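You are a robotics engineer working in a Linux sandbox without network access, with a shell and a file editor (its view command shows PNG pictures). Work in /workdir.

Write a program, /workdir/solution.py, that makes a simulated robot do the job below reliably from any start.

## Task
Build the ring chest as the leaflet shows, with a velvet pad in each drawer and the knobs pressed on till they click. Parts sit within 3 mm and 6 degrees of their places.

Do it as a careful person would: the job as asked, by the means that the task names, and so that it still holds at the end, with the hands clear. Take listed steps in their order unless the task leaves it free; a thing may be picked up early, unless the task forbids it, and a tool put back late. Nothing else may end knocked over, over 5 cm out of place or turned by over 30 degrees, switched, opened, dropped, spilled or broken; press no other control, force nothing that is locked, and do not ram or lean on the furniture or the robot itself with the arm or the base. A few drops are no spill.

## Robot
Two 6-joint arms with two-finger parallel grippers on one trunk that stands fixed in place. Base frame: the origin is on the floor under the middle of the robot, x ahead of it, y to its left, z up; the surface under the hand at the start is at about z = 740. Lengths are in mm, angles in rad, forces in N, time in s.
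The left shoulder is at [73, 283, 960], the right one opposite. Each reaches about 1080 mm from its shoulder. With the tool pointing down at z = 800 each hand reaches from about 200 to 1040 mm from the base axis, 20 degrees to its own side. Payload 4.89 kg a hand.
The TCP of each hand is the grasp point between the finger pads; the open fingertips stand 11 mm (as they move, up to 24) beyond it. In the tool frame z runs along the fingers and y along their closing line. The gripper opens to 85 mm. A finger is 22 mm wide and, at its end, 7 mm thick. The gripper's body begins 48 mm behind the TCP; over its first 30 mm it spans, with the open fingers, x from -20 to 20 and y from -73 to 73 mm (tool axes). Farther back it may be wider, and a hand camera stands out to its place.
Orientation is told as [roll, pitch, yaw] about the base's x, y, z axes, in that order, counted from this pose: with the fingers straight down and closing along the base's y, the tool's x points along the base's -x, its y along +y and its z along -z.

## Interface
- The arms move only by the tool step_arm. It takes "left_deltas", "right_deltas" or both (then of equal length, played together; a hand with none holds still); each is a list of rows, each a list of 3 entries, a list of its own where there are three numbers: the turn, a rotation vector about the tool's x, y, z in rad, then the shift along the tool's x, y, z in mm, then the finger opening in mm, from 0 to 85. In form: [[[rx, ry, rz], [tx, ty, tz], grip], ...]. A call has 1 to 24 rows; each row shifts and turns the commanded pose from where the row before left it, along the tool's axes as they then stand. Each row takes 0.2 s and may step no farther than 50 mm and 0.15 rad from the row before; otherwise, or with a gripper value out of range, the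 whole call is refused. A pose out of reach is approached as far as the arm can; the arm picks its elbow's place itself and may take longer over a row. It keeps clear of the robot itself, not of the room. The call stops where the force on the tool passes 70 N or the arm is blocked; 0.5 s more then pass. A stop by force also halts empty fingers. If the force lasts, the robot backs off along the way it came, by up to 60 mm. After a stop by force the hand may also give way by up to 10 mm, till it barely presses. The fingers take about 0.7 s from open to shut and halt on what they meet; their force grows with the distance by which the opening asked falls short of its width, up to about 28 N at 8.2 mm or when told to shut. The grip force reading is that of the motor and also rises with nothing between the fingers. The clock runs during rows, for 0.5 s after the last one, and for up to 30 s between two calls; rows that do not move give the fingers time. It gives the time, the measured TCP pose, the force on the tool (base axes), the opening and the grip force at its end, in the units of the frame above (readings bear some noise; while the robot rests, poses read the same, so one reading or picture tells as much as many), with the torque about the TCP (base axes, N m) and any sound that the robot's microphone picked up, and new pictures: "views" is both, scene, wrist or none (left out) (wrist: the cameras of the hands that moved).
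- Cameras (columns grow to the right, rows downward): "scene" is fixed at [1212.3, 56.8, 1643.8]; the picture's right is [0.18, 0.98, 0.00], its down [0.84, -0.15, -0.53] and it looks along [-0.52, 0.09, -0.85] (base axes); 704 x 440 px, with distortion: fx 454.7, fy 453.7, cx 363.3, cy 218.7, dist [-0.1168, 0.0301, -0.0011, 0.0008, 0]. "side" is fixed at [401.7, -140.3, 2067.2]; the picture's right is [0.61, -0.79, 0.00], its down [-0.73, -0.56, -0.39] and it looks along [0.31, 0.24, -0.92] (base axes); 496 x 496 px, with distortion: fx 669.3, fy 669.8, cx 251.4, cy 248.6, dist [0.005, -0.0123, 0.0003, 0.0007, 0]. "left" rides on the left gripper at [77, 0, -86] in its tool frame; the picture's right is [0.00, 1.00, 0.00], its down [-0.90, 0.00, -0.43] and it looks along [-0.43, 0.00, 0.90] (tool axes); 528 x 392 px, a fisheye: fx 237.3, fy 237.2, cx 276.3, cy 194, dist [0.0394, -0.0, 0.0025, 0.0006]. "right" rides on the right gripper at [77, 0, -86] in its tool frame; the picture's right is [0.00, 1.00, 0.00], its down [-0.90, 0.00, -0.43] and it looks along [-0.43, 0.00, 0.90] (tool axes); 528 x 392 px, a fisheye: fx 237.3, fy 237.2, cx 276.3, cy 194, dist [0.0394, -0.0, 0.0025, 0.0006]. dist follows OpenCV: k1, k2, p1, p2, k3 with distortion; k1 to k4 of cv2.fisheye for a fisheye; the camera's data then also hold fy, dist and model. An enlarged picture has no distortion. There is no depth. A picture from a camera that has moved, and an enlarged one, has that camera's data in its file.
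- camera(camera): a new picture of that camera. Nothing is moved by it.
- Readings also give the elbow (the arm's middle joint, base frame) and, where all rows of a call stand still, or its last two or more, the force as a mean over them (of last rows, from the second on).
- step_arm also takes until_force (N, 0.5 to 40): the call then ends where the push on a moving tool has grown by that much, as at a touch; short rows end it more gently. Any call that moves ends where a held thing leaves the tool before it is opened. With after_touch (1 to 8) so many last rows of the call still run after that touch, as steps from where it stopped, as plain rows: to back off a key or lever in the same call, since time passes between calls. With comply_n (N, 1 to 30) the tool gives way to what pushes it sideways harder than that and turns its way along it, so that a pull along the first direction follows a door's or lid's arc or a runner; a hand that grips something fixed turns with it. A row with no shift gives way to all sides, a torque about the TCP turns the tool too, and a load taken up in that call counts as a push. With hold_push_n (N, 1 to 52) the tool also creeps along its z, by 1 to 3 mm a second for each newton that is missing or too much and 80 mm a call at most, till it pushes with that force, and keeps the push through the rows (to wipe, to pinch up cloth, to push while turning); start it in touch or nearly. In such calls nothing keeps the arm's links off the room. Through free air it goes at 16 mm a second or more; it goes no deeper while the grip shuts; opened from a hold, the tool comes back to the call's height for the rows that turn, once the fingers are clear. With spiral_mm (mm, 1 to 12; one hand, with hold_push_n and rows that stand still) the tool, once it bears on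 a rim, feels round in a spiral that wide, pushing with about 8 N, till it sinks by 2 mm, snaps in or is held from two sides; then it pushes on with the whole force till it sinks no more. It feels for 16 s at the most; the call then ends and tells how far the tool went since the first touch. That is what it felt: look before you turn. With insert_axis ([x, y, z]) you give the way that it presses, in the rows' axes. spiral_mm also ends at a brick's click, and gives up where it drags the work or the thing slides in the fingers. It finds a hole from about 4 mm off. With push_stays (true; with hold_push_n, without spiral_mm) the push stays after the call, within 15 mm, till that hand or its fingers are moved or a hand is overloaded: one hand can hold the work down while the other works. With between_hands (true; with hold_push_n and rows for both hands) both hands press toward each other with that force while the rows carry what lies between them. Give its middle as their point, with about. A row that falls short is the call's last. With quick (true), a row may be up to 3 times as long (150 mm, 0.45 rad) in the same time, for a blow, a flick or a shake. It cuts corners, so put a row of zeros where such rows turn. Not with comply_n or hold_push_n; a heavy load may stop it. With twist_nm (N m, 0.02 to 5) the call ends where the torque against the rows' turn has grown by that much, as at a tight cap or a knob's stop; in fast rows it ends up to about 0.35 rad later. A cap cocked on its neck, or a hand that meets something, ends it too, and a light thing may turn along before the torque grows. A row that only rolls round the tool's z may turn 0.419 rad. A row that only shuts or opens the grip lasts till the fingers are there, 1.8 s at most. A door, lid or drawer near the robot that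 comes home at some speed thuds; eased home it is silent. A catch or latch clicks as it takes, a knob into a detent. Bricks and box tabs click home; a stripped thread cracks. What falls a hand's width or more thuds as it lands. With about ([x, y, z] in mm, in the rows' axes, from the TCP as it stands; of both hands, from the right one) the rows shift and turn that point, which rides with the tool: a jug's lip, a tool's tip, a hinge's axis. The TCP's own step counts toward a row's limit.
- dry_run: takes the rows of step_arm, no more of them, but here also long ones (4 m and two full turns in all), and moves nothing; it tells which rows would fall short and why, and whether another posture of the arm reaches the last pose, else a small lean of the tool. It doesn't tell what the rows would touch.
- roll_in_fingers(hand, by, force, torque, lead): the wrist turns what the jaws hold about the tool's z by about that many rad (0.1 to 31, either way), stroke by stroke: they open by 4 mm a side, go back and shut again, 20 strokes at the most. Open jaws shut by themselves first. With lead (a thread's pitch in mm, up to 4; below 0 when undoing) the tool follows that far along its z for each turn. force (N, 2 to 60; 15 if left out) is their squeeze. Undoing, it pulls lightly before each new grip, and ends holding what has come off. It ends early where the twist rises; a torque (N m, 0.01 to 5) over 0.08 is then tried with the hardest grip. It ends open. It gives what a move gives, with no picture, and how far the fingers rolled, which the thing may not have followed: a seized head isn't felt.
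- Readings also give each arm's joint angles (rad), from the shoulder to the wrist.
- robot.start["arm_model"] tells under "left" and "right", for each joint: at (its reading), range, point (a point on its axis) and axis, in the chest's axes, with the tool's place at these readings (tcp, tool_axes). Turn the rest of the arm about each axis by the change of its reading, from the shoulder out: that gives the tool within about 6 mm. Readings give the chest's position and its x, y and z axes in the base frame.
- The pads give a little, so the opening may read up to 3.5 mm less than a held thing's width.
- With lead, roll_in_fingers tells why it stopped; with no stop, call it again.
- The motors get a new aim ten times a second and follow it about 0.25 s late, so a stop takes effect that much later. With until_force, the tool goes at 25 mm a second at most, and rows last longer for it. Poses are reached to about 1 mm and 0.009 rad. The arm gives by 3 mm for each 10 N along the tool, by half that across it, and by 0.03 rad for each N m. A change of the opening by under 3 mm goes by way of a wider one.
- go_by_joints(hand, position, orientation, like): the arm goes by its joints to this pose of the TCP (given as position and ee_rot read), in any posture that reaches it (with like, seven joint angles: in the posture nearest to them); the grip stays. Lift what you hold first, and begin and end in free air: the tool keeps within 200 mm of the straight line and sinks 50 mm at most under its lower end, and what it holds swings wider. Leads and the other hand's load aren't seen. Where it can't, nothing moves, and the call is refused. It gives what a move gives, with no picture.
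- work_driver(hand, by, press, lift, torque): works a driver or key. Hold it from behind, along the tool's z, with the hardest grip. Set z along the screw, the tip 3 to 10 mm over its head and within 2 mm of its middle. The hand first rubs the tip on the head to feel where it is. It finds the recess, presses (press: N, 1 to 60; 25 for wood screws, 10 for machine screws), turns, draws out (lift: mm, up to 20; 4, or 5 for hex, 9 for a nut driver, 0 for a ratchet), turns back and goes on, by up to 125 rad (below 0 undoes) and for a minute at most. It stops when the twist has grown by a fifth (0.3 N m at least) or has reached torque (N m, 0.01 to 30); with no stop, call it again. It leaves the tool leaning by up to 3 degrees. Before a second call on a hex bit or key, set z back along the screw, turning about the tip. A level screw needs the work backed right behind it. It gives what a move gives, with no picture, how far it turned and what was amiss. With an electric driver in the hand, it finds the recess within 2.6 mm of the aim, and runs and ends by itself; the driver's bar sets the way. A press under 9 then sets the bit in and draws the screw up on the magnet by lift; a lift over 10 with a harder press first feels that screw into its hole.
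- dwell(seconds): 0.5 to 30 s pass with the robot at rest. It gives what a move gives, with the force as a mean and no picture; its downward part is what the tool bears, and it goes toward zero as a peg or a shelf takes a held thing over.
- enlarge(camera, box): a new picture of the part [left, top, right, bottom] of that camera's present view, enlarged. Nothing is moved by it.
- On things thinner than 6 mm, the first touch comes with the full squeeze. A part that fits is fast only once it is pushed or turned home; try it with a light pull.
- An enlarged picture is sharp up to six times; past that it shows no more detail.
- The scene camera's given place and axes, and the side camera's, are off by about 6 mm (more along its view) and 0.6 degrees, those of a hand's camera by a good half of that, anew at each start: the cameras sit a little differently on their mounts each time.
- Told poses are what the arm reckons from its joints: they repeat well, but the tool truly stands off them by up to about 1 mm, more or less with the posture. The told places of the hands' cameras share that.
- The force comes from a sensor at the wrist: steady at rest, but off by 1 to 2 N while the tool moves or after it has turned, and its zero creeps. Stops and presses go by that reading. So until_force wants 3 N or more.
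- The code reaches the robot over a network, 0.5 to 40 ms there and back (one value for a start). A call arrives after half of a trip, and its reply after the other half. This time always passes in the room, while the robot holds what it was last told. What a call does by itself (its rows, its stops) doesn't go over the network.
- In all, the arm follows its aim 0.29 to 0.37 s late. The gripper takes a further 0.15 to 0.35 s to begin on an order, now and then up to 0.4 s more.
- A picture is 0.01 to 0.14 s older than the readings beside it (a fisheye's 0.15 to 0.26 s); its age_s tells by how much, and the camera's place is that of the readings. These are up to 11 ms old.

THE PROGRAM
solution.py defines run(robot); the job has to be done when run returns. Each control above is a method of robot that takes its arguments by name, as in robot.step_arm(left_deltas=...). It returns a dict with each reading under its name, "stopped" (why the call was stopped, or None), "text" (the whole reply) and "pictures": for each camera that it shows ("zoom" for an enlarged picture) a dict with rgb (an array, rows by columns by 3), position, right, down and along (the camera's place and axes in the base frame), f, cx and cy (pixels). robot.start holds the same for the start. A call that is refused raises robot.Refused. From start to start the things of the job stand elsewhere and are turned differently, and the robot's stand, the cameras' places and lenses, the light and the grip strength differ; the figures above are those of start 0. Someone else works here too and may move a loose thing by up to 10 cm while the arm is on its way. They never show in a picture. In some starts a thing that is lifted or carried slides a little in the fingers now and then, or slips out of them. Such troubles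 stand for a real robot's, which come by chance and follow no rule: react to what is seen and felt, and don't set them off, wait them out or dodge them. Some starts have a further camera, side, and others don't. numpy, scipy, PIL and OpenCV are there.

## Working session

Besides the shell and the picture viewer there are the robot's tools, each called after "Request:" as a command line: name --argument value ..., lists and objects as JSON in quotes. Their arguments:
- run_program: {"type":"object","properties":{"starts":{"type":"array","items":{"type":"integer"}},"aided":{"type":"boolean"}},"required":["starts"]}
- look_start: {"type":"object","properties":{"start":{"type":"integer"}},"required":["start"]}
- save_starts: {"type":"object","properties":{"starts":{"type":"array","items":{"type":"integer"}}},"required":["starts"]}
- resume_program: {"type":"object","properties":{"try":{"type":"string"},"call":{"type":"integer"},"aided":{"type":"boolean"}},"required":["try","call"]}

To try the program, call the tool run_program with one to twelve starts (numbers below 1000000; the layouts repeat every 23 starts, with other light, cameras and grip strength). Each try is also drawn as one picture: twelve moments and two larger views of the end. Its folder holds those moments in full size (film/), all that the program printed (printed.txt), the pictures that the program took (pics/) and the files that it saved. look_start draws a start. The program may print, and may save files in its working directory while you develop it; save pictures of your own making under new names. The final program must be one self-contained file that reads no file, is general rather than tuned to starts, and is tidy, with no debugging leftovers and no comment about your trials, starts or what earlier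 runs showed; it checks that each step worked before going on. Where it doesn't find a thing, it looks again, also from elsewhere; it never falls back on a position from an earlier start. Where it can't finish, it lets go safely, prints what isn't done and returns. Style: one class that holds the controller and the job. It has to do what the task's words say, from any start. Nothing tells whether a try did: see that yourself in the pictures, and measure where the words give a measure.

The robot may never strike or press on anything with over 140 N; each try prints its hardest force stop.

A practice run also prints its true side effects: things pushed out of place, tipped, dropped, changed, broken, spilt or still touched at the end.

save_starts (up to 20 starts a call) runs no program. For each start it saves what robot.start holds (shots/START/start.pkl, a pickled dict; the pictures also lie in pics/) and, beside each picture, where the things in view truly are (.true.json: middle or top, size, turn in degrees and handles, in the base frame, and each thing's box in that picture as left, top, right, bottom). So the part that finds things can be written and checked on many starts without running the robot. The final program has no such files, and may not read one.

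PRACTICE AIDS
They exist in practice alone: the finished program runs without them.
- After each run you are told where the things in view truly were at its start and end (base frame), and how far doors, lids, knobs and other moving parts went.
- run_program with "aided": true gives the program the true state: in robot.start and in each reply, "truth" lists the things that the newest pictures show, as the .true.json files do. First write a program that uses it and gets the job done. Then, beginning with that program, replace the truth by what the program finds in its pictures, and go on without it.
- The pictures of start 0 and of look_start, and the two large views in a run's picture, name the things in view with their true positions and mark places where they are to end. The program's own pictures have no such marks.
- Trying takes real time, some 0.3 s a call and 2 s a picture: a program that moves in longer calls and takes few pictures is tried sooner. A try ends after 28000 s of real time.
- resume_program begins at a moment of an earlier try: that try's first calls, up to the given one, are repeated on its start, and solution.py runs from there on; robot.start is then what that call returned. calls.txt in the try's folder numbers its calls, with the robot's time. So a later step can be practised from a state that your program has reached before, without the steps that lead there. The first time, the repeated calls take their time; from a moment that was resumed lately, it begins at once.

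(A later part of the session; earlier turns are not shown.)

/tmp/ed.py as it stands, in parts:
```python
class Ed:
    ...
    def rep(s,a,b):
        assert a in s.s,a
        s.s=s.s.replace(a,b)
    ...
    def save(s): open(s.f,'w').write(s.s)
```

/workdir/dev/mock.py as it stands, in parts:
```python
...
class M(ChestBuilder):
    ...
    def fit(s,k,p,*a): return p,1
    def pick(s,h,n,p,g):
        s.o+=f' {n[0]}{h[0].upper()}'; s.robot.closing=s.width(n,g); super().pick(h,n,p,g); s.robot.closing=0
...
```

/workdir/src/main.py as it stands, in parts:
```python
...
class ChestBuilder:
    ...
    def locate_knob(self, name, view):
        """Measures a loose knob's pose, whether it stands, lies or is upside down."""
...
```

```bash
cd /workdir && sed -n 900,1383p src/main.py
```

```text
    def load(self, hand):
        name, seat = self.held[hand]
        return self.pose(hand) @ seat @ BULK[self.kind(name)]

    def others(self, *skip):
        """The blocks of everything on the table but these parts."""
        return np.concatenate([self.leaflet] + [self.bulk(name) for name in self.parts if name not in skip])

    def is_clear(self, hand, poses, opening, skip=(), margin=MARGIN, stretch=806.0, travelling=False):
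        """Whether the hand reaches these poses and touches nothing there.

        When travelling, its load and the other arm count too.
        """
        if self.arm(hand, poses, stretch)[0].max() >= 1:
            return False
        blocks = self.body(hand, poses, opening)
        room = [self.others(*skip), block(0, 2000, -2000, 2000, 0, self.level[hand] - margin)[None]]
        if travelling:
            room.append(swell(self.body(OTHER[hand], self.aim[OTHER[hand]][None], 30), 10))
            if hand in self.held:
                name, seat = self.held[hand]
                blocks = np.concatenate([blocks, poses[:, None] @ seat @ BULK[self.kind(name)]], 1)
        return gap(blocks, np.concatenate(room)) >= margin

    def inland(self, points):
        """How far the points lie inside the rim of the table that was seen."""
        return -(points[:, :2] @ self.table[:, :2].T + self.table[:, 2]).max(1)

    def spots(self, spacing):
        grid = lattice(500, 1050, -600, 600, spacing)[..., :2].reshape(-1, 2)
        return grid[self.inland(grid) > 55]

    # ------------------------------------------------------------------ seeing

    def look(self, hand, *blocks):
        """An enlarged picture of these blocks, or a wide one of the table."""
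        pose = self.pose(hand)
        box = [141, 8, 411, 291]
        if blocks:
            lens = self.robot.start["pictures"][hand]
            corners = apply(swell(np.concatenate(blocks), 7), CUBE).reshape(-1, 3)
            rays = apply(inv(pose @ self.mount[hand]), corners)
            flat = rays[:, :2] / rays[:, 2:]
            window = np.array([[x, y] for x in (flat[:, 0].min(), flat[:, 0].max())
                               for y in (flat[:, 1].min(), flat[:, 1].max())])
            angle = np.arctan(norm(window, axis=1, keepdims=True))
            pixels = unit(window) * angle * (1 + 0.04 * angle ** 2) * lens["f"] + [lens["cx"], lens["cy"]]
            pixels = np.clip(pixels, 0, lens["rgb"].shape[1::-1])
            box = [*np.floor(pixels.min(0)), *np.ceil(pixels.max(0))]
        picture = self.robot.enlarge(camera=hand, box=[int(edge) for edge in box])["pictures"]["zoom"]
        screens = swell(pose @ self.gripper(self.reading[hand + "_gripper_width"])[:-1], 1)
        smooth = cv2.GaussianBlur(picture["rgb"].astype(np.float32), (0, 0), 0.8)
        return dict(picture, hand=hand, pose=pose, screens=screens, smooth=smooth)

    def camera(self, view):
        return view["pose"] @ self.mount[view["hand"]]

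    def project(self, view, points):
        rays = apply(inv(self.camera(view)), np.reshape(points, (-1, 3)))
        pixels = view["f"] * rays[:, :2] / np.maximum(rays[:, 2:], 1) + [view["cx"], view["cy"]]
        return pixels.reshape(np.shape(points)[:-1] + (2,))

    def sample(self, view, image, points, outside=0.0):
        """The image's values where these points are seen."""
        column, row = np.moveaxis(self.project(view, points).round().astype(int), -1, 0)
        inside = (column >= 0) & (column < image.shape[1]) & (row >= 0) & (row < image.shape[0])
        return np.where(inside, image[row * inside, column * inside], outside)

    def paint(self, view, corners, value):
        outline = self.project(view, corners).clip(-1e4, 1e4).round().astype(np.int32)
        cv2.fillConvexPoly(view["open"], cv2.convexHull(outline), value)

    def cover(self, view, blocks):
        """Marks the pixels of these blocks as explained."""
        for corners in apply(blocks, CUBE):
            self.paint(view, corners, 0)

    def survey(self):
        """Finds the table, the leaflet and every loose part; looks from more places for any missing."""
        views = []
        for stands in ({"left": [(790, 190, 8), (790, 430, 8)], "right": [(790, -40, 8), (790, -280, 8)]},
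                       {"left": [(680, 120, 0), (850, 300, 0), (780, 560, 0)],
                        "right": [(680, -60, 0), (850, -180, 0), (780, -480, 0)]}):
            for hand in SIDES:
                self.park(OTHER[hand])
                for x, y, tilt in stands[hand]:
                    self.travel(hand, frame(x, y, 1030 if tilt else 990, tilt=tilt), 85)
                    views.append(self.look(hand))
            if self.interpret(views):
                break

    def interpret(self, views):
        """Finds the parts in these views, and tells whether all are there."""
        for view in views:
            self.classify(view)
        self.find_table(views)
        self.find_leaflet(views)
        self.parts = {}
        self.filled = set(self.shelved)
        missing = self.find_parts(views, "case", 1)
        for colour in SLOTS:
            if colour not in self.shelved:
                missing += self.find_parts(views, colour, 1)
        self.lined &= self.filled
        missing += self.find_parts(views, "pad", len(SLOTS) - len(self.filled))
        missing += self.find_parts(views, "knob", len(SLOTS) - len(self.knobbed))
        return not missing

    def classify(self, view):
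        """Sorts the pixels by their colour against the table's."""
        smooth = view["smooth"] + 4
        ground = lattice(680, 1000, -150, 150, 10) + [0, view["pose"][1, 3], self.level[view["hand"]]]
        table = [np.nanmedian(self.sample(view, smooth[..., k], ground, np.nan)) for k in range(3)]
        shade = np.log(smooth / table)
        red, blue, light = shade[..., 0] - shade[..., 1], shade[..., 2] - shade[..., 1], shade.mean(2)
        cream = (red - blue > 0.07) & (blue < -0.04) & (blue > -0.3) & (red < 0.16) & (light > -0.9)
        view["light"] = light
        view["colours"] = colours = {
            "case": (blue > 0.18) & (blue - red > 0.25),
            "green": (red < -0.11) & (blue < 0.06),
            "cream": cv2.dilate(cv2.erode(np.uint8(cream), np.ones((3, 3))), np.ones((7, 7))) > 0,
            "pink": (red > 0.15) & (blue > -0.07),
            "pad": (light < -0.6) & (abs(red) < 0.15) & (abs(blue - 0.05) < 0.15),
            "knob": (blue < -0.25) & (red > -0.05)}
        view["solid"] = np.any([*colours.values(), light < -0.7], 0)

    def find_table(self, views):
        grid = lattice(450, 1100, -700, 700, 10)
        bare = np.any([self.sample(view, ~view["solid"], grid + [0, 0, self.level[view["hand"]]])
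                       for view in views[:4]], 0).astype(np.uint8)
        _, labels, sizes, _ = cv2.connectedComponentsWithStats(cv2.erode(bare, np.ones((2, 2))))
        cells = grid[labels == 1 + sizes[1:, cv2.CC_STAT_AREA].argmax()]
        hull = ConvexHull(cells[:, :2])
        self.table = hull.equations
        for view in views:
            view["open"] = np.zeros(view["light"].shape, np.uint8)
            rim = cells[hull.vertices] + [0, 0, self.level[view["hand"]]]
            self.paint(view, np.vstack([rim, rim + [0, 0, 10]]), 1)
            self.cover(view, view["screens"][:-1])

    def find_leaflet(self, views):
        """Finds the leaflet by its foot: a long straight step from the table to white paper."""
        grid = lattice(900, 1250, -700, 700, 3)[:, ::3]
        best = 0.3, None
        for heading in range(-30, 31):
            turned = frame(1075, 0, 0, heading) @ frame(-1075)
            step = 0
            for view in views:
                light = np.where(view["solid"], np.nan, view["light"])
                seen = self.sample(view, light, apply(turned, grid) + [0, 0, self.level[view["hand"]]], np.nan)
                step = np.fmax(step, np.clip((seen[3:] - seen[:-3] - 0.08) / 0.15, 0, 1))
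            score = cv2.blur(step, (47, 1), borderType=cv2.BORDER_CONSTANT)
            if score.max() > best[0]:
                x, y, _ = grid[np.unravel_index(score.argmax(), score.shape)]
                best = score.max(), turned @ frame(x, y, min(self.level.values()))
        if best[1] is not None:
            self.leaflet = best[1] @ frame(tilt=-30) @ block(-5, 150, -235, 235, -10, 330)[None]
        for view in views:
            self.cover(view, self.leaflet)

    def find_parts(self, views, colour, count):
        """Finds the parts of one colour, the plainest first. Gives how many are missing."""
        kind = self.kind(colour)
        headings = {"case": range(0, 180, 6), "knob": [0]}.get(kind, range(-90, 90, 6))
        for number in range(count):
            finds = [(*find, view) for view in views
                     for find in self.silhouettes(view, colour, frame(heading=headings))]
            score, pose, view = max(finds, key=lambda find: find[0], default=(0, None, None))
            if score < 0.45:
                return count - number
            name = f"{kind} {number}" if kind in ("pad", "knob") else colour
            self.parts[name] = self.oriented(kind, pose, view)
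            self.scores[name] = score
            if kind == "drawer":
                floor = apply(self.parts[name], lattice(-25, 26, -10, 11, 5) + [0, 0, 20])
                if self.sample(view, view["colours"]["pad"], floor).mean() > 0.5:
                    self.filled.add(colour)
            for view in views:
                self.cover(view, swell(self.bulk(name), 8 if kind == "knob" else 4))
        return 0

    def silhouettes(self, view, colour, rests):
        """Yields, for each patch of the colour, the best score and pose of the part's silhouette.

        The rests are the poses to try, for a part at the origin.
        """
        solids = SOLIDS[self.kind(colour)]
        middle = np.vstack(solids).mean(0)
        own = view["colours"][colour] & (view["open"] > 0)
        mixed = colour == "case" or colour in SLOTS
        evidence = np.where(own | (view["solid"] & mixed), 1, view["solid"] - 1.0) * view["open"]
        evidence, own = np.pad(np.float32(evidence), 300), np.pad(np.uint8(own), 300)
        _, _, patches, centres = cv2.connectedComponentsWithStats(own)
        for (left, top, width, height, area), centre in zip(patches[1:], centres[1:]):
            best = 0, None
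            for rest in rests:
                place = self.ground(view, centre - 300, apply(rest, middle[None])[0, 2])
                pose = frame(*(place - apply(rest, middle[None])[0])) @ rest
                outlines = [self.project(view, apply(pose, corners)) + 300 for corners in solids]
                corner = np.vstack(outlines).min(0).astype(int) - 5
                size = np.vstack(outlines).max(0).astype(int) + 6 - corner
                if size.max() > 500 or not 0.1 < area / (size - 10).prod() < 3:
                    break
                shape = np.zeros(size[::-1], np.float32)
                for outline in outlines:
                    outline = outline - 0.7 * unit(outline - centre) - corner
                    cv2.fillConvexPoly(shape, cv2.convexHull(np.int32(outline * 16)), 1, shift=4)
                low = np.maximum(np.minimum(corner, [left, top]) - size // 4, 0)
                high = np.maximum(corner + size, [left + width, top + height]) + size // 4
                fits = cv2.matchTemplate(evidence[low[1]:high[1], low[0]:high[0]], shape, cv2.TM_CCORR)
                _, total, _, at = cv2.minMaxLoc(fits)
                x, y = low + at
                rim = cv2.dilate(shape, np.ones((11, 11))) > cv2.dilate(shape, np.ones((5, 5)))
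                window = own[y:y + size[1], x:x + size[0]]
                score = total / shape.sum() - 0.6 * window[rim].mean()
                score *= min(window[shape > 0].mean() / 0.3, 1)
                if score > best[0]:
                    moved = self.ground(view, centre - 300 + low + at - corner, place[2] - self.level[view["hand"]])
                    best = score, frame(*(moved - place)) @ pose
            yield best

    def ground(self, view, pixel, height):
        """The point seen at this pixel, if it is so high over the table."""
        camera = self.camera(view)
        ray = camera[:3, :3] @ [pixel[0] - view["cx"], pixel[1] - view["cy"], view["f"]]
        return camera[:3, 3] + ray * (self.level[view["hand"]] + height - camera[2, 3]) / ray[2]

    def oriented(self, kind, pose, view):
        """Refines a rough find. The case's front is where the longer line of its label is."""
        if kind == "case":
            letters = lattice(-4, 5, 14, 24, 1).reshape(-1, 3)
            letters = np.vstack([letters, letters * [1, -1, 1]]) + [0, 0, LID_TOP]
            poses = pose @ frame(heading=[0, 90, 180, 270])
            poses = np.array([self.fit(kind, each, view, ON_TABLE, 5)[0] for each in poses])
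            front, back = (self.sample(view, view["light"], apply(poses, letters + [x, 0, 0])).mean(1)
                           for x in (-10.5, 6))
            return poses[(front - back).argmax()]
        return self.fit(kind, pose, view, UNTURNED if kind == "knob" else ON_TABLE, 4)[0]

    def calibrate(self):
        """Finds how each camera really sits, and the table's height, from views round one part."""
        for hand in sorted(set(SIDES) - self.calibrated):
            self.park(OTHER[hand])
            names = sorted((name for name in self.parts if self.kind(name) in ("pad", "drawer")),
                           key=lambda name: norm(self.parts[name][:3, 3] - self.base[hand]) + 200 * (name == "cream"))
            for name in names:
                middle = self.parts[name][:3, 3] + [0, 0, 12]
                heading = self.bearing(hand, middle) + np.array([-70, 0, 70, 0])
                stands = frame(*middle, heading, np.array([10, 32, 10, -12])) @ frame(0, 0, 90)
                if self.is_clear(hand, stands, 85, margin=15):
                    break
            else:
                raise RuntimeError(f"the {hand} hand has no part to look at")
            views = []
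            for stand in stands:
                self.travel(hand, stand, 85)
                views.append(self.look(hand, swell(self.bulk(name), 8)))
            self.solve_mount(hand, name, views)
            self.calibrated.add(hand)
            if len(self.calibrated) == len(SIDES):
                self.survey()

    def solve_mount(self, hand, name, views):
        kind, told = self.kind(name), self.mount[hand]
        corners = np.vstack(SOLIDS[kind])[::3]
        seen = []
        for view in views:
            pose, match = self.fit(kind, self.parts[name], view, LOOSE, 14, self.screens(name))
            if match < 0.4:
                raise RuntimeError(f"the {name} isn't where it was seen")
            rays = apply(inv(self.camera(view)) @ pose, corners)
            seen.append(rays[:, :2] / rays[:, 2:])

        def misfit(values):
            camera, part = told @ twist(values[:6]), frame(*values[6:])
            rays = apply(inv(np.array([view["pose"] for view in views]) @ camera) @ part, corners)
            return 180 * (rays[..., :2] / rays[..., 2:] - seen).ravel()

        answer = least_squares(misfit, np.r_[np.zeros(6), coordinates(self.parts[name])[:4]], x_scale="jac")
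        self.rms = answer.fun.std()
        if answer.fun.std() > 0.4:
            raise RuntimeError(f"the {hand} camera's views don't agree")
        self.mount[hand], self.level[hand] = told @ twist(answer.x[:6]), answer.x[8]

    def solids(self, name):
        """The convex pieces of a part, with what has been fitted to its front."""
        pieces = list(SOLIDS[self.kind(name)])
        if name in self.knobbed:
            pieces += [apply(KNOB_SEAT, piece) for piece in SOLIDS["knob"]]
        if name == "case":
            pieces = [piece * [1, 1, 1 - GIVE * self.hold] for piece in pieces]
            for colour in sorted(self.closed):
                pieces += [apply(lowered(colour, self.hold), piece) for piece in self.solids(colour)]
        return pieces

    def screens(self, name):
        """The blocks of everything that may hide this part."""
        blocks = [self.others(name)] + [self.load(hand) for hand in self.held]
        if self.hold:
            blocks.append(self.pose(OTHER[self.worker]) @ self.gripper(30))
        if name == "case":
            blocks.append(self.parts[name] @ block(-40, 34, -28.8, 28.8, 7, 105)[None])
            blocks += [self.parts[name] @ SLOTS[colour] @ block(-45, 0, -29, 29, 0, 30)[None]
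                       for colour in self.shelved - self.closed]
        if name in self.filled:
            blocks.append(self.parts[name] @ PAD_SEAT @ BULK["pad"])
        return swell(np.concatenate(blocks), 1.5)

    def locate(self, name, view, freedom=ON_TABLE):
        """Measures a standing part's pose in a close view."""
        guess = self.parts[name].copy()
        guess[2, 3] = self.level[view["hand"]]
        guesses = guess @ frame([0, 5]) if self.hold and name == "case" else guess
        pose, match = self.fit(name, guesses, view, freedom, 5, self.screens(name))
        if match < 0.4:
            raise RuntimeError(f"the {name} isn't where it was seen")
        self.parts[name] = pose
        return pose

    def locate_knob(self, name, view):
        """Measures a loose knob's pose, whether it stands, lies or is upside down."""
        pose, screens = self.parts[name], self.screens(name)
        x, y = (pose @ frame(z=10.5))[:2, 3]
        place = frame(x, y, self.level[view["hand"]], np.degrees(np.arctan2(-pose[0, 1], pose[1, 1])))
        around = frame([0, 4, -4, 0, 0], [0, 0, 0, 4, -4]) @ place
        fits = [self.fit("knob", around, view, UNTURNED, 4, screens)]
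        if fits[0][1] < 0.9 or self.has_fallen(name):
            fits.append(self.fit("knob", around @ UPTURNED, view, UNTURNED, 4, screens))
            lying = around[:, None] @ frame(heading=range(0, 360, 30)) @ LYING
            fits.append(self.fit("knob", lying, view, ON_TABLE, 4, screens, place))
        self.parts[name], match = max(fits, key=lambda fit: fit[1])
        if match < 0.75:
            raise RuntimeError(f"the {name} isn't where it was seen")
        return self.parts[name]

    @staticmethod
    def edge_model(solids):
        """Points along the edges of convex solids, with the faces that meet there."""
        rows, planes = [], []
        for number, corners in enumerate(solids):
            hull = ConvexHull(corners)
            planes.append(np.unique(hull.equations.round(5), axis=0))
            for face, neighbours in enumerate(hull.neighbors):
                for opposite, neighbour in enumerate(neighbours):
                    normals = hull.equations[[face, neighbour], :3]
                    a, b = corners[np.delete(hull.simplices[face], opposite)]
                    if neighbour < face or normals[0] @ normals[1] > 0.9999:
                        continue
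                    if len(corners) == 24 and norm(b - a) < 2.5:
                        continue
                    count = max(1, int(norm(b - a) / 1.5))
                    rows += [(a + (b - a) * (k + 0.5) / count, unit(b - a), normals, number) for k in range(count)]
        return (*map(np.array, zip(*rows)), planes)

    def visible_edges(self, name, pose, view, screens):
        """The edges that a view shows of a part so placed: points, tangents, which are outline.

        The tangents of the outline all run the same way round the part.
        """
        solids = self.solids(name)
        key = np.vstack(solids).tobytes()
        if key not in self.edges:
            self.edges[key] = self.edge_model(solids)
        points, tangents, normals, owners, faces = self.edges[key]
        eye = self.camera(view)[:3, 3]
        rays = unit(apply(inv(pose), eye[None]) - points)
        facing = (normals @ rays[:, :, None])[..., 0] > 0
        outline = facing[:, 0] != facing[:, 1]
        sharp = (normals[:, 0] * normals[:, 1]).sum(1) < 0.95
        keep = np.nonzero(outline | (sharp & facing[:, 0]))[0]
        for number, planes in enumerate(faces):
            slope = rays[keep] @ planes[:, :3].T + 1e-12
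            distance = -(points[keep] @ planes[:, :3].T + planes[:, 3] - 0.05) / slope
            enter = np.where(slope < 0, distance, -np.inf).max(1)
            leave = np.where(slope > 0, distance, np.inf).min(1)
            keep = keep[(enter >= leave) | (leave < 0.3) | (owners[keep] == number)]
        placed = apply(pose, points[keep])
        screens = np.concatenate([view["screens"], np.reshape(screens, (-1, 4, 4))])
        shown = ~hidden(eye, placed, screens) & (placed[:, 2] > self.level[view["hand"]] + 1.2)
        pixels = self.project(view, placed)
        shown &= ((pixels > 4) & (pixels < np.array(view["rgb"].shape[1::-1]) - 5)).all(1)
        keep = keep[shown]
        forward = (np.cross(rays[keep], normals[keep].sum(1)) * tangents[keep]).sum(1) > 0
        tangents = np.where(forward[:, None], tangents[keep], -tangents[keep])
        return placed[shown], tangents @ pose[:3, :3].T, outline[keep]

    def scan(self, name, pose, view, screens, pivot, reach):
        """Measures how steep the picture is across each edge, up to reach mm to each side.

        Also gives how far each edge moves across itself as the part moves about the pivot,
        which edges are outline, and the reach in pixels. A pad is dark, so whatever is light
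        on the inner side of its edge counts against it.
        """
        points, tangents, outline = self.visible_edges(name, pose, view, screens)
        if outline.sum() < 12:
            raise LookupError
        camera = self.camera(view)
        rays = apply(inv(camera), points)
        reach = max(reach * view["f"] / norm(rays.mean(0)), 1.5)
        pixels = self.project(view, points)
        along = unit(self.project(view, points + 0.1 * tangents) - pixels)
        normals = along[:, ::-1] * [-1, 1]
        offsets = np.arange(-2 * int(1.5 * reach) - 4, 2 * int(1.5 * reach) + 5) / 2
        places = pixels[:, None] + offsets[:, None] * normals[:, None]
        profile = np.mean([cv2.remap(view["smooth"], np.float32(places + shift * along[:, None]), None,
                                     cv2.INTER_LINEAR, borderMode=cv2.BORDER_REPLICATE)
                           for shift in range(-2, 3)], 0)
        steepness = norm(profile[:, 3:-1] - profile[:, 1:-3], axis=2)
        if self.kind(name) == "pad":
            inner = profile[:, :-4].mean(2)
            steepness[inner > 1.5 * np.median(inner[:, 0]) + 5] = -4
        push = np.c_[normals, -(normals * rays[:, :2]).sum(1) / rays[:, 2]] * view["f"] / rays[:, 2:]
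        push = push @ camera[:3, :3].T @ pivot[:3, :3]
        return steepness, np.c_[np.cross(apply(inv(pivot), points), push), push], outline, reach

    def fit(self, name, guesses, view, freedom, reach, screens=(), pivot=None):
        """Fits a part's edges to a view, from up to reach mm off one of the guesses.

        The freedom is counted in the pivot's axes, or the part's own. Gives the pose and
        the share of its outline that lies on edges of the picture.
        """
        guesses, freedom = np.reshape(guesses, (-1, 4, 4)), np.array(freedom)
        fits = [(-1.0, guesses[0], 0.0)]
        for guess in guesses:
            axes = guess if pivot is None else pivot
            with contextlib.suppress(LookupError):
                for motion in self.search(*self.scan(name, guess, view, screens, axes, reach), freedom):
                    for span in (0.45 * reach ** 0.5, 0.5, 0.4, 0.3, 0.3):
                        pose = axes @ twist(motion) @ inv(axes) @ guess
                        edges = self.scan(name, pose, view, screens, axes, span)
                        motion, merit, match = self.refine(*edges, freedom, motion)
                    fits.append((merit, axes @ twist(motion) @ inv(axes) @ guess, match))
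        return max(fits, key=lambda fit: fit[0])[1:]

    @staticmethod
    def search(steepness, slopes, outline, reach, freedom):
        """A few distinct motions that lay many edges on steps of the picture."""
        some = np.linspace(0, len(slopes) - 1, min(len(slopes), 300)).astype(int)
        response = np.clip((steepness[some] - 2) / 8, -1, 1) * (0.5 + outline[some, None])
        slopes, middle = slopes[some], response.shape[1] // 2
        spread = np.minimum(freedom, 0.4 * reach / np.sqrt((slopes ** 2).mean(0) + 1e-9))
        dice = np.random.default_rng(0)
        best = [np.zeros(6)]
        for share in (1, 0.5, 0.25, 0.12, 0.06):
            trials = np.vstack([best, dice.choice(best, 1500) + dice.normal(size=(1500, 6)) * spread * share])
            shifts = trials @ slopes.T
            blurred = gaussian_filter1d(response, max(0.2 * share * reach, 1), axis=1)
            columns = (2 * shifts + middle).round().astype(int).clip(0, 2 * middle)
            merit = blurred[np.arange(len(slopes)), columns].mean(1)
            left = np.argsort(RESTRAINT * ((trials / freedom) ** 2).sum(1) - merit)
            best = []
            while len(left) and len(best) < 12:
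                best.append(trials[left[0]])
                apart = (shifts[left, ::4] - shifts[left[0], ::4]).std(1)
                left = left[apart > max(0.12 * share * reach, 1.5)]
        return [np.zeros(6), *best[:4]]

    def refine(self, steepness, slopes, outline, reach, freedom, motion):
        """Pulls the edges onto the nearest steps. Gives the new motion, its merit and match."""
        offsets, weights = self.peaks(steepness, reach)
        prior, change = freedom ** -2.0, np.zeros(6)
        for _ in range(5):
            trust = weights / (1 + (3 * (offsets - slopes @ change) / reach) ** 2) / reach
            change = np.linalg.solve(slopes.T * trust @ slopes + np.diag(prior),
                                     slopes.T * trust @ offsets - prior * motion)
        hits = (0.6 * np.minimum(4 * weights, 1) + 0.4 * weights) * np.exp(-2 * (offsets / reach) ** 2)
        hits -= steepness[:, steepness.shape[1] // 2] < 0
        merit = np.average(hits, weights=0.5 + outline) - RESTRAINT * prior @ motion ** 2
        return motion + change, merit, np.mean(((weights > 0.1) & (abs(offsets) < reach))[outline])

    @staticmethod
    def peaks(steepness, reach):
        """For each edge, the offset in pixels of the plainest step near it, and a weight."""
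        before, peak, after = steepness[:, :-2], steepness[:, 1:-1], steepness[:, 2:]
        offsets = (np.arange(peak.shape[1]) - peak.shape[1] // 2) / 2
        merit = peak * ((peak > before) & (peak >= after)) * np.exp(-0.5 * (offsets / (0.6 * reach)) ** 2)
        best = np.arange(len(peak)), merit.argmax(1)
        bend = np.minimum(before[best] - 2 * peak[best] + after[best], -1e-6)
        nudge = np.clip(0.25 * (before[best] - after[best]) / bend, -0.5, 0.5)
        return offsets[best[1]] + nudge, np.clip((peak[best] - 1.5) / 15, 0, 1) * (merit[best] > 0)


def run(robot):
    ChestBuilder(robot).run()
```

```bash
cd /workdir && cat dev/mock.py dev/wrap.py dev/mk.sh dev/ed.py dev/rep.py dev/lib.py; ls runs | tail -30; ls shots | wc -l
```

```text
import sys,pickle,time; sys.path[:0]=['src','dev']
import main
from main import *
from col import truth
np.set_printoptions(precision=0,suppress=True,linewidth=160)
class R:
    Refused=ZeroDivisionError
    def step_arm(s,until_force=None,hold_push_n=0,push_stays=0,insert_axis=0,**k):
        b=s.b; h='left' if 'left_deltas' in k else 'right'; M=b.aim[h]@TOOL; s.calls+=1
        for rv,t,g in k[h+'_deltas']:
            assert norm(rv)<=.15 and norm(t)<=50,(rv,t); M=M@twist(np.r_[rv,t]); s.rows+=1
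        M=M@TOOL
        if h in b.held: g=max(g,b.width(*b.held[h]))
        elif s.closing: g=s.closing
        return {h+'_position':M[:3,3],h+'_ee_rot':Rotation.from_matrix(M[:3,:3]).as_euler('xyz'),h+'_gripper_width':g,'stopped':'touch' if b.holding_case and until_force and h!=b.worker else None,'text':'snap',h+'_force':[0,0,0]}
class M(ChestBuilder):
    def survey(s): pass
    def calibrate(s): pass
    def look(s,h,*a): return dict(hand=h)
    def locate(s,n,v,*a,**k): return s.parts[n]
    def check_held(s,*a): return 0
    def check_lining(s,c,*a): s.lined.add(c)
    def standing_out(s,c,v): return 0
    def fit(s,k,p,*a): return p,1
    def pick(s,h,n,p,g):
        s.o+=f' {n[0]}{h[0].upper()}'; s.robot.closing=s.width(n,g); super().pick(h,n,p,g); s.robot.closing=0
    def put_down(s,h,p):
        s.o+=f'->{coordinates(p)[[0,1,3]]}'; super().put_down(h,p)
    def routes(s,h,a,b):
        for c in super().routes(h,a,b):
            s.low=max(x[2,3] for x in c)-max(a[2,3],b[2,3]); yield c
    def travel(s,h,*a,**k):
        super().travel(h,*a,**k)
        if h in s.held and s.low>1: s.o+=f'^{s.low:.0f}'
    def run(s):
        try:
            while s.steps_left(): s.take_step(); s.withdraw()
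        except RuntimeError as e: s.o+=f' !!{s.steps_left()[0][0]}: {e}'
    def escape(s,h): s.o+=' !!ESC'
def make(s,rng=None):
    r=R(); r.start=pickle.load(open(f'shots/{s}/start.pkl','rb')); b=M(r); r.b=b; r.calls=r.rows=r.closing=0; b.o=''
    b.table=ConvexHull([[613,-560],[613,690],[1090,690],[1090,-560]]).equations
    cols=list(np.random.default_rng(s).permutation(list(SLOTS))); cols=[str(c) for c in cols]; n=0
    for t in truth(s):
        p=frame(*t['centre'][:2],740,t['yaw']+90); k=t['name'].split()[-1]; n+=1
        if k=='case': b.parts['case']=p
        elif k=='drawer': b.parts[cols.pop()]=p@frame(3)
        else: b.parts[f'{k} {n}']=p
    X=[1000,1025,1032,1034,981,1055,1080,1019,1033,1053,1014,1005,1047,1015,1063,1033,1028,1043,1020,1022,1022,1060,1038][s]
    Y=[227,153,288,255,89,-30,171,141,153,118,12,260,180,66,220,-13,59,0,141,275,-77,150,157][s]
    A=[-5,11,-8,-6,7,0,-8,-1,-4,4,-2,0,0,4,5,4,-10,2,-1,9,-3,3,-9][s]
    b.leaflet=frame(X+9,Y,740,A)@frame(tilt=-30)@block(-5,150,-235,235,-10,330)[None]
    return b
if __name__=='__main__':
  main.print=lambda *a:None
  for s in map(int,sys.argv[1:]) if sys.argv[1:] else range(23):
    b=make(s); t=time.time(); b.withdraw(); b.run(); print(s,f'{time.time()-t:.0f}s {b.robot.calls}c {b.robot.rows}r',b.o)


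import pickle, time, traceback, copy
np.set_printoptions(precision=2, suppress=True, linewidth=200)
class Spy:
    def __init__(s, r): s.r=r; s.start=r.start; s.Refused=r.Refused; s.n=0; s.t=0
    def __getattr__(s, k):
        f=getattr(s.r,k)
        def g(**a):
            rep=f(**a); s.n+=1; s.t=rep.get('t',s.t)
            odd=[l for l in rep['text'].split('\n') if l and not l.startswith(('t:','left_','right_','chest','1.','picture','left joints','right joints')) and 'cx and cy' not in l]
            odd=[l for l in odd if 'changed by as much as was asked' not in l]
            if odd: print(f'   #{s.n} t={s.t}',k,'STOP' if rep['stopped'] else '',' | '.join(odd)[:400])
            return rep
        return g
class Dev(ChestBuilder):
    def __init__(s, r):
        s.scores={}; s.states={}; s.moves=[]; s.skip=False; s.views=[]; s.fits=[]; s.quiet=False; super().__init__(Spy(r))
    def say(s,*a): print(f'#{s.robot.n} t={s.robot.t}',*a)
    def look(s,*a,**k):
        v=super().look(*a,**k); v['id']=len(s.views); s.views.append({**v,'smooth':None,'rgb':cv2.imencode('.png',v['rgb'])[1]}); return v
    def interpret(s,views):
        s.quiet=True; ok=super().interpret(views); s.quiet=False
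        s.say('survey',[v['id'] for v in views][::len(views)-1],' '.join(f"{n.replace(' ','')}({c[0]:.0f},{c[1]:.0f},{c[3]:.0f})" for n,p in s.parts.items() for c in [coordinates(p)]),'min %.2f'%min(s.scores[n] for n in s.parts),s.filled-s.shelved or '')
        s.fits.append(dict(survey=[v['id'] for v in views],parts=dict(s.parts),mount=dict(s.mount),level=dict(s.level),filled=set(s.filled),shelved=set(s.shelved),knobbed=set(s.knobbed)))
        return ok
    def fit(s,kind,pose,view,*a,**k):
        m=dict(s.mount); out=super().fit(kind,pose,view,*a,**k); views=[view]
        if not s.quiet:
            d=inv(np.reshape(pose,(-1,4,4))[0])@out[0]; s.say(f'  fit{len(s.fits)}',kind,[v['id'] for v in views],'match %.2f'%out[1],'d',d[:3,3],np.degrees(turn_of(d)))
            s.fits.append(dict(kind=kind,pose=pose,views=[v['id'] for v in views],a=a,k=k,out=out,mount0=m,hold=s.hold,closed=set(s.closed),knobbed=set(s.knobbed),mount=dict(s.mount),level=dict(s.level)))
        return out
    def standing_out(s,c,v):
        p=super().standing_out(c,v); s.say('  proud %.1f'%p,c); return p
    def solve_mount(s,h,n,v):
        m=s.mount[h]; super().solve_mount(h,n,v); d=inv(m)@s.mount[h]; s.say('  mount',s.mount[h][:3,3],d[:3,3],np.degrees(turn_of(d)),'level %.2f rms %.3f'%(s.level[h],s.rms))
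    def take_step(s):
        s.states[s.robot.n]=copy.deepcopy({k:v for k,v in s.__dict__.items() if k not in ('robot','views','fits','states','edges','t0','moves')})
        s.say('=====',s.steps_left()[0][0],round(time.time()-s.t0)); super().take_step()
    def survey(s):
        if s.skip: s.skip=False
        else: super().survey()
    def move(s,h,c,*a,**k):
        st=s.aim[h]; rec=dict(n=s.robot.n,hand=h,start=st,corners=c,held=dict(s.held),parts=dict(s.parts),op0=s.opening[h]); s.moves.append(rec)
        r=super().move(h,c,*a,**k); rec.update(op=s.opening[h],end=s.pose(h),force=r[h+'_force'])
        if 'until_force' in k: s.say('   touch',h,'short',(inv(c[-1])@s.pose(h))[:3,3],'F',r[h+'_force'],bool(r['stopped']),r[OTHER[h]+'_force'] if s.hold else '')
        return r
    def pick(s,h,n,p,g):
        s.say('pick',h,n,coordinates(p@g)); r=super().pick(h,n,p,g); s.say('    lifted, width',s.reading[h+'_gripper_width'],r); return r
    def put_down(s,h,p,*a,**k): s.say('put',h,coordinates(p)); return super().put_down(h,p,*a,**k)
    def settle(s,h,goal,back,*a,**k):
        n=s.robot.n; super().settle(h,goal,back,*a,**k); e=inv(goal)@s.pose(h)@s.held[h][1]; s.say('  settled',s.robot.n-n,e[:3,3],np.degrees(turn_of(e)))
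def run(robot):
    if robot.start['t']>0:
        L=pickle.load(open('/workdir/runs/%s/log.pkl'%RESUME[0],'rb')); now=robot.start; robot.start=L['start']
        d=Dev(robot); d.__dict__.update(L['states'][RESUME[1]]); d.skip=True; d.robot.n=RESUME[1]
    else: d=Dev(robot)
    d.t0=time.time()
    try: d.run()
    except Exception: print(traceback.format_exc())
    pickle.dump(dict(views=d.views,fits=d.fits,states=d.states,moves=d.moves,start=robot.start),open('log.pkl','wb'))
    print(' '*3000)
    print('END',len(d.lined),len(d.closed),len(d.knobbed),round(time.time()-d.t0))
cat /workdir/src/main.py /workdir/dev/wrap.py $1 > /workdir/solution.py
class Ed:
    def __init__(s,f='/workdir/src/main.py'): s.f=f; s.s=open(f).read()
    def rep(s,a,b):
        assert a in s.s,a
        s.s=s.s.replace(a,b)
    def cut(s,a,b,new):
        i=s.s.index(a); j=s.s.index(b,i); s.s=s.s[:i]+new+s.s[j:]
    def save(s): open(s.f,'w').write(s.s)
import sys,pickle; sys.path[:0]=['src','dev']
from main import *
from show import draw,classes
from sheet import sheet
np.set_printoptions(precision=2,suppress=True,linewidth=160)
class R: Refused=ZeroDivisionError
def openrun(d):
    import glob
    d=glob.glob(f'runs/{d}')[0]; L=pickle.load(open(d+'/log.pkl','rb'))
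    for v in L['views']: v['rgb']=cv2.imdecode(v['rgb'],1); v['smooth']=cv2.GaussianBlur(v['rgb'].astype(np.float32),(0,0),.8)
    r=R(); r.start=pickle.load(open('shots/0/start.pkl','rb')); b=ChestBuilder(r); b.scores={}
    return b,L['views'],L['fits']
def screens_of(f):
    return f['a'][2] if len(f['a'])>2 else f['k'].get('screens',())
def refit(b,V,f):
    b.hold=f.get('hold',0); b.closed=f.get('closed',set()); b.knobbed=f.get('knobbed',set()); b.mount=dict(f['mount0']); b.level=dict(f['level']); return b.fit(f['kind'],f['pose'],V[f['views'][0]],*f['a'],**f['k'])
if __name__=='__main__':
    b,V,F=openrun(sys.argv[1]); ims=[]; tags=[]; args=sys.argv[2:]; again='re' in args
    up=2
    for a in args:
        if a=='re': continue
        if a[0]=='v': ims.append((255*(V[int(a[1:])]['rgb']/255.)**.75).astype(np.uint8)); tags.append(a); continue
        f=F[int(a)]; b.mount=dict(f['mount']); b.level=dict(f['level']); out=f['out']; b.hold=f.get('hold',0); b.closed=f.get('closed',set()); b.knobbed=f.get('knobbed',set())
        if again: out=refit(b,V,f); print(a,out[1],(inv(f['out'][0])@out[0])[:3,3])
        for i in f['views']: ims.append(draw(b,V[i],f['kind'],out[0],screens=screens_of(f),up=up)); tags.append(f"fit{a} v{i} {out[1]:.2f}")
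    n=len(ims); sheet(ims,'v/a.png',min(n,2 if n<5 else 3 if n<10 else 4),{1:1056,2:800,3:700,4:700}.get(n,528 if n<10 else 400),tags)
import numpy as np, pickle, time
from scipy.spatial.transform import Rotation as Rot
R0=np.diag([-1.,1,-1])
def rotz(a): return Rot.from_rotvec([0,0,a]).as_matrix()
def roty(a): return Rot.from_rotvec([0,a,0]).as_matrix()
def toolR(yaw,tilt=0):
    # tilt>0: fingers point forward (along heading), camera goes low
    return rotz(np.radians(yaw))@roty(-np.radians(tilt))@R0
class D:
    def __init__(s,robot):
        s.r=robot; s.last=robot.start; s.grip={'left':85,'right':85}; s.log=[]
    def pose(s,h):
        return np.array(s.last[h+'_position']), Rot.from_euler('xyz',s.last[h+'_ee_rot']).as_matrix()@R0
    def call(s,**k):
        r=s.r.step_arm(**k); s.last={**s.last,**r}; s.rep=r
        if r['stopped']: print('STOPPED',r['stopped'])
        return r
    def goto(s,h,p,R=None,grip=None,step=40,**k):
        p0,Ra=s.pose(h); p=np.array(p,float)
        if R is None: R=Ra
        if grip is not None: s.grip[h]=grip
        rv=Rot.from_matrix(Ra.T@R).as_rotvec()
        n=int(max(1,np.ceil(np.linalg.norm(p-p0)/step),np.ceil(np.linalg.norm(rv)/0.14)))
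        rows=[]; Rc=Ra
        for i in range(n):
            rows.append([(rv/n).tolist(),(Rc.T@(p-p0)/n).tolist(),s.grip[h]]); Rc=Rc@Rot.from_rotvec(rv/n).as_matrix()
        for i in range(0,n,24):
            r=s.call(**{h+'_deltas':rows[i:i+24]},**k)
            if r['stopped']: break
        q,Rq=s.pose(h)
        print('goto',h,np.round(p,1),'err',np.round(q-p,2),np.round(Rot.from_matrix(Rq@R.T).as_rotvec(),4),'t',r['t'],'F',r[h+'_force'],'w',r[h+'_gripper_width'])
        return r
    def fingers(s,h,g):
        s.grip[h]=g
        r=s.call(**{h+'_deltas':[[[0,0,0],[0,0,0],g]]})
        print('fingers',g,r[h+'_gripper_width'],r[h+'_finger_force'],r['t'])
        return r
    def snap(s,cam,box=None,tag=''):
        t=time.time()
        if box is None: p=s.r.camera(camera=cam)['pictures'][cam]
        else: p=s.r.enlarge(camera=cam,box=[int(b) for b in box])['pictures']['zoom']
        s.log.append(dict(p,tag=tag,cam=cam,state={k:v for k,v in s.last.items() if k not in('pictures','text')}))
        print('snap',tag,p['rgb'].shape,p['f'],p['cx'],p['cy'],p['along'],round(time.time()-t,2))
        return p
    def save(s,n='log.pkl'): pickle.dump(s.log,open(n,'wb'))
def campose(target,yaw,tilt,dist):
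    # tool pose whose camera looks along its axis at target from dist
    R=toolR(yaw,tilt); along=R@np.array([-.4317,0,.9021])
    return np.array(target)-along*dist-R@np.array([77,0,-86.]),R
009_start6
009_start7
009_start8
009_start9
010_start12
010_start13
010_start14
010_start15
010_start16
010_start17
010_start18
010_start19
010_start20
010_start21
010_start22
010_start7
011_start1
012_start8
013_start8
014_start8
015_start8
016_start8
017_start8
018_start8
019_start0
019_start1
019_start10
019_start2
019_start3
019_start8
23
```

```bash
cd /workdir && python3 - <<'E'
import sys; sys.path.insert(0,'dev')
from ed import Ed
e=Ed('dev/mock.py')
e.rep("'touch' if b.holding_case and","'touch' if b.hold and")
e.rep("    def fit(s,k,p,*a): return p,1","    def fit(s,k,p,*a,**kk): return p,1\n    def locate_knob(s,n,v): return s.parts[n]")
e.rep("super().pick(h,n,p,g); s.robot.closing=0","r=super().pick(h,n,p,g); s.robot.closing=0; return r")
e.save()
E
(OMP_NUM_THREADS=1 python3 dev/mock.py 0 1 2 3 4 5 6 7 8 9 10 11 > /tmp/m1.txt 2>&1 &  OMP_NUM_THREADS=1 python3 dev/mock.py 12 13 14 15 16 17 18 19 20 21 22 > /tmp/m2.txt 2>&1; wait); cat /tmp/m1.txt /tmp/m2.txt
```

```text
0 4s 182c 1848r  pL^23 cL->[820. 180. -75.] gL pL^113 cL pR->[920. -90. -45.] pL^113 pL kL^128 kL^44 kL
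1 3s 171c 1767r  pL^173 cL->[900.  40. -45.] gL pL^23 cL pL^23 pL kL kL kL
2 5s 196c 1993r  pL^23 cL->[720.   0. -75.]^60 gL pL cL pR->[ 710. -240.  101.] pL^113 pL kL kL kR->[ 950.  -90. -126.] kL
3 4s 181c 1835r  pL^23 cL->[800. 180. -30.] gL pL^63 cL pR->[920. -60.   2.] pL^113 pL kL kL kL
4 7s 183c 1874r  pL^23 cL->[840. 160. -30.] gL^59 pL^23 cL^27 pR->[ 860. -180.  -46.] pL^63 pL kL kL kL
5 10s 226c 2300r  pL^23 cL->[800. -60. -15.] gL pL->[ 980.   60. -167.] pL cL pR->[ 770. -270.  -28.] pL^23 pL kR->[ 830. -240. -131.] kL kR->[ 830. -210. -129.] kL kR->[ 830. -240. -130.] kL
6 3s 182c 1864r  pL^23 cL->[900.  60. -60.] gL pR->[ 890. -150.  -27.] pL^63 cL pR^23 pL kL kL kL
7 3s 175c 1841r  pL^113 cL->[860. 140. -75.] gL pL^23 cL pL^23 pL kL kL kL
8 3s 163c 1728r  pL^113 gL pL^23 cL pL^23 pL kL kL kL
9 2s 169c 1765r  pL^113 cL->[880. 100. -45.] gL pL^23 cL pL^23 pL kL kL kL
10 5s 173c 1839r  pL gL^31 pL^23 cL pR->[ 710. -240.  -52.] pL^23 pL kL kL kL
11 5s 185c 1910r  pL^23 cR->[880.   0. -75.] gL^59 pL^113 cL pR->[ 860. -150.  121.] pL^63 pL kL kL kL
12 3s 183c 1942r  pL^23 cL->[840. 200. -75.] gL pL^113 cL pR->[ 710. -240.   82.] pL^23 pL kL kL kL
13 6s 197c 2017r  pL^23 cL->[800.  40. -15.] gL^59 pR->[ 860. -150.  -28.] pL^113 cL^27 pR->[ 860. -180.  -14.] pL^113 pL kL kL kL
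14 4s 171c 1772r  pL^113 cL->[920.  60. -75.]^32 gL^31 pL^23 cL pL^23 pL kL kL kL
15 4s 196c 2027r  pL^23 cL->[800.   0. -15.] gL^59 pL^23 cL pL^23 pL kL kR->[ 830.  -90. -120.] kL kR->[ 980.  -30. -126.] kL^59
16 3s 174c 1836r  pL^113 cL->[840. 160. -60.] gL pL^23 cL pR^23 pL kL kL kL
17 4s 174c 1844r  pL^23 cR->[860. -80. -45.] gL pR^173 cL pL^23 pL kL kL kL
18 2s 194c 1951r  pL^63 cL->[860. 120. -30.] gL pL^23 cL pR->[ 860. -120.  -78.] pL^23 pL kL kL kR->[ 920. -120. -126.] kL
19 4s 172c 1787r  pL^113 cL->[860. 120. -60.] gL pL^23 cL pL^23 pL kL kL kL
20 2s 183c 1886r  pL cR->[ 840. -180.  -30.] gL^31 pR^23 cL pR^23 pL kL kL kR->[ 800. -270. -130.] kL
21 3s 182c 1861r  pL^23 cL->[820.  60. -45.] gL pL^113 cL pR->[ 860. -180.  -19.] pL^113 pL kL kL kL
22 3s 195c 1996r  pL^23 cL->[840. 160. -75.] gL pL^23 cL pR->[ 800. -180.   82.] pL^23 pL kL kL kR->[ 920. -150. -121.] kL
```

```bash
cd /workdir && sh dev/mk.sh && cp src/main.py dev/main_020.py && python3 -c "import solution"
```

```text
(no output)
```

Request:
run_program --starts '[2,3,27,28,29,30,32,34,35,36,37,38]'

```text
start 2: the program ran to its end; ended at 797 s after 360 calls; force stops 0; side effects: none; picture: runs/020_start2/film.png
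truly, at the start (base frame, mm): ring chest case middle [929.0, 216.0, 796.0], turned -96.0 degrees; ring drawer middle [815.0, 280.0, 755.0], turned -85.0 degrees; velvet ring pad middle [714.0, 169.0, 751.0], turned -27.0 degrees; ring drawer middle [700.0, 293.0, 755.0], turned -58.0 degrees; velvet ring pad middle [723.0, -234.0, 751.0], turned -34.0 degrees; ring drawer middle [948.0, 381.0, 755.0], turned -115.0 degrees; velvet ring pad middle [864.0, 7.0, 751.0], turned 136.0 degrees; brass drawer knob middle [779.0, 135.0, 748.0], turned -170.0 degrees; brass drawer knob middle [935.0, -174.0, 748.0], turned -36.0 degrees; brass drawer knob middle [792.0, 15.0, 748.0], turned -152.0 degrees
truly, at the end (base frame, mm): ring chest case middle [897.0, 306.0, 796.0], turned -66.0 degrees; ring drawer middle [813.0, 280.0, 758.0], turned -85.0 degrees; velvet ring pad middle [815.0, 281.0, 757.0], turned -85.0 degrees; ring drawer middle [700.0, 293.0, 755.0], turned -58.0 degrees; velvet ring pad middle [723.0, -234.0, 751.0], turned -34.0 degrees; ring drawer middle [949.0, 383.0, 755.0], turned -116.0 degrees; velvet ring pad middle [864.0, 7.0, 751.0], turned 136.0 degrees; brass drawer knob middle [779.0, 135.0, 748.0], turned -170.0 degrees; brass drawer knob middle [935.0, -174.0, 748.0], turned -36.0 degrees; brass drawer knob middle [792.0, 15.0, 748.0], turned -152.0 degrees; leaflet middle [1138.0, 270.0, 873.0], turned -97.0 degrees
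                                                                                                                                                                                                                                                                                                                                                                                                                                                                                                                                                                                                                                                                                                                                                                                                                                                                                                                                                                                                                                                                                                                                                                                                                                                                                                                                                                                                                                                                                                                                                                                                                                                                                                                                                                                                                                                                                                                                                                                                                                                                                                                                                                                                                                                                                                                                                                                                                                                                                                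                                                                                    
END 1 0 0 1206

start 3: the program ran to its end; ended at 1217 s after 539 calls; force stops 0; side effects: none; picture: runs/020_start3/film.png
truly, at the start (base frame, mm): ring chest case middle [801.0, 233.0, 796.0], turned 138.0 degrees; ring drawer middle [696.0, 355.0, 755.0], turned -108.0 degrees; velvet ring pad middle [954.0, -62.0, 751.0], turned -88.0 degrees; ring drawer middle [731.0, 449.0, 755.0], turned -93.0 degrees; velvet ring pad middle [761.0, 65.0, 751.0], turned 133.0 degrees; ring drawer middle [846.0, 401.0, 755.0], turned -113.0 degrees; velvet ring pad middle [796.0, -159.0, 751.0], turned -95.0 degrees; brass drawer knob middle [893.0, 192.0, 748.0], turned 62.0 degrees; brass drawer knob middle [699.0, -122.0, 748.0], turned -64.0 degrees; brass drawer knob middle [683.0, 19.0, 748.0], turned -179.0 degrees
truly, at the end (base frame, mm): ring chest case middle [807.0, 178.0, 796.0], turned -121.0 degrees; ring drawer middle [801.0, 181.0, 761.0], turned -121.0 degrees; velvet ring pad middle [803.0, 180.0, 829.0], turned -121.0 degrees; ring drawer middle [800.0, 181.0, 795.0], turned -121.0 degrees; velvet ring pad middle [804.0, 180.0, 760.0], turned 59.0 degrees; ring drawer middle [801.0, 181.0, 830.0], turned -121.0 degrees; velvet ring pad middle [802.0, 180.0, 794.0], turned -121.0 degrees; brass drawer knob middle [763.0, 204.0, 761.0], turned -121.0 degrees; brass drawer knob middle [763.0, 204.0, 830.0], turned 59.0 degrees; brass drawer knob middle [762.0, 204.0, 795.0], turned -121.0 degrees
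                                                                                                                                                                                                                                                                                                                                                                                                                                                                                                                                                                                                                                                                                                                                                                                                                                                                                                                                                                                                                                                                                                                                                                                                                                                                                                                                                                                                                                                                                                                                                                                                                                                                                                                                                                                                                                                                                                                                                                                                                                                                                                                                                                                                                                                                                                                                                                                                                                                                                                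                                                                                    
END 3 3 3 1914

start 27: the program ran to its end; ended at 998 s after 413 calls; force stops 0; side effects: none; picture: runs/020_start27/film.png
truly, at the start (base frame, mm): ring chest case middle [880.0, 252.0, 796.0], turned 135.0 degrees; ring drawer middle [738.0, 330.0, 755.0], turned -81.0 degrees; velvet ring pad middle [750.0, 40.0, 751.0], turned -119.0 degrees; ring drawer middle [864.0, 474.0, 755.0], turned -87.0 degrees; velvet ring pad middle [940.0, -288.0, 751.0], turned -91.0 degrees; ring drawer middle [892.0, 388.0, 755.0], turned -99.0 degrees; velvet ring pad middle [699.0, -115.0, 751.0], turned -78.0 degrees; brass drawer knob middle [631.0, 118.0, 748.0], turned -117.0 degrees; brass drawer knob middle [831.0, -98.0, 748.0], turned 136.0 degrees; brass drawer knob middle [876.0, 71.0, 748.0], turned -84.0 degrees
truly, at the end (base frame, mm): ring chest case middle [847.0, 156.0, 796.0], turned -121.0 degrees; ring drawer middle [841.0, 160.0, 761.0], turned -121.0 degrees; velvet ring pad middle [843.0, 158.0, 760.0], turned -121.0 degrees; ring drawer middle [841.0, 160.0, 795.0], turned -121.0 degrees; velvet ring pad middle [844.0, 159.0, 829.0], turned -120.0 degrees; ring drawer middle [841.0, 160.0, 830.0], turned -121.0 degrees; velvet ring pad middle [844.0, 159.0, 794.0], turned -121.0 degrees; brass drawer knob middle [803.0, 183.0, 795.0], turned -120.0 degrees; brass drawer knob middle [803.0, 183.0, 830.0], turned 59.0 degrees; brass drawer knob middle [803.0, 182.0, 761.0], turned 59.0 degrees
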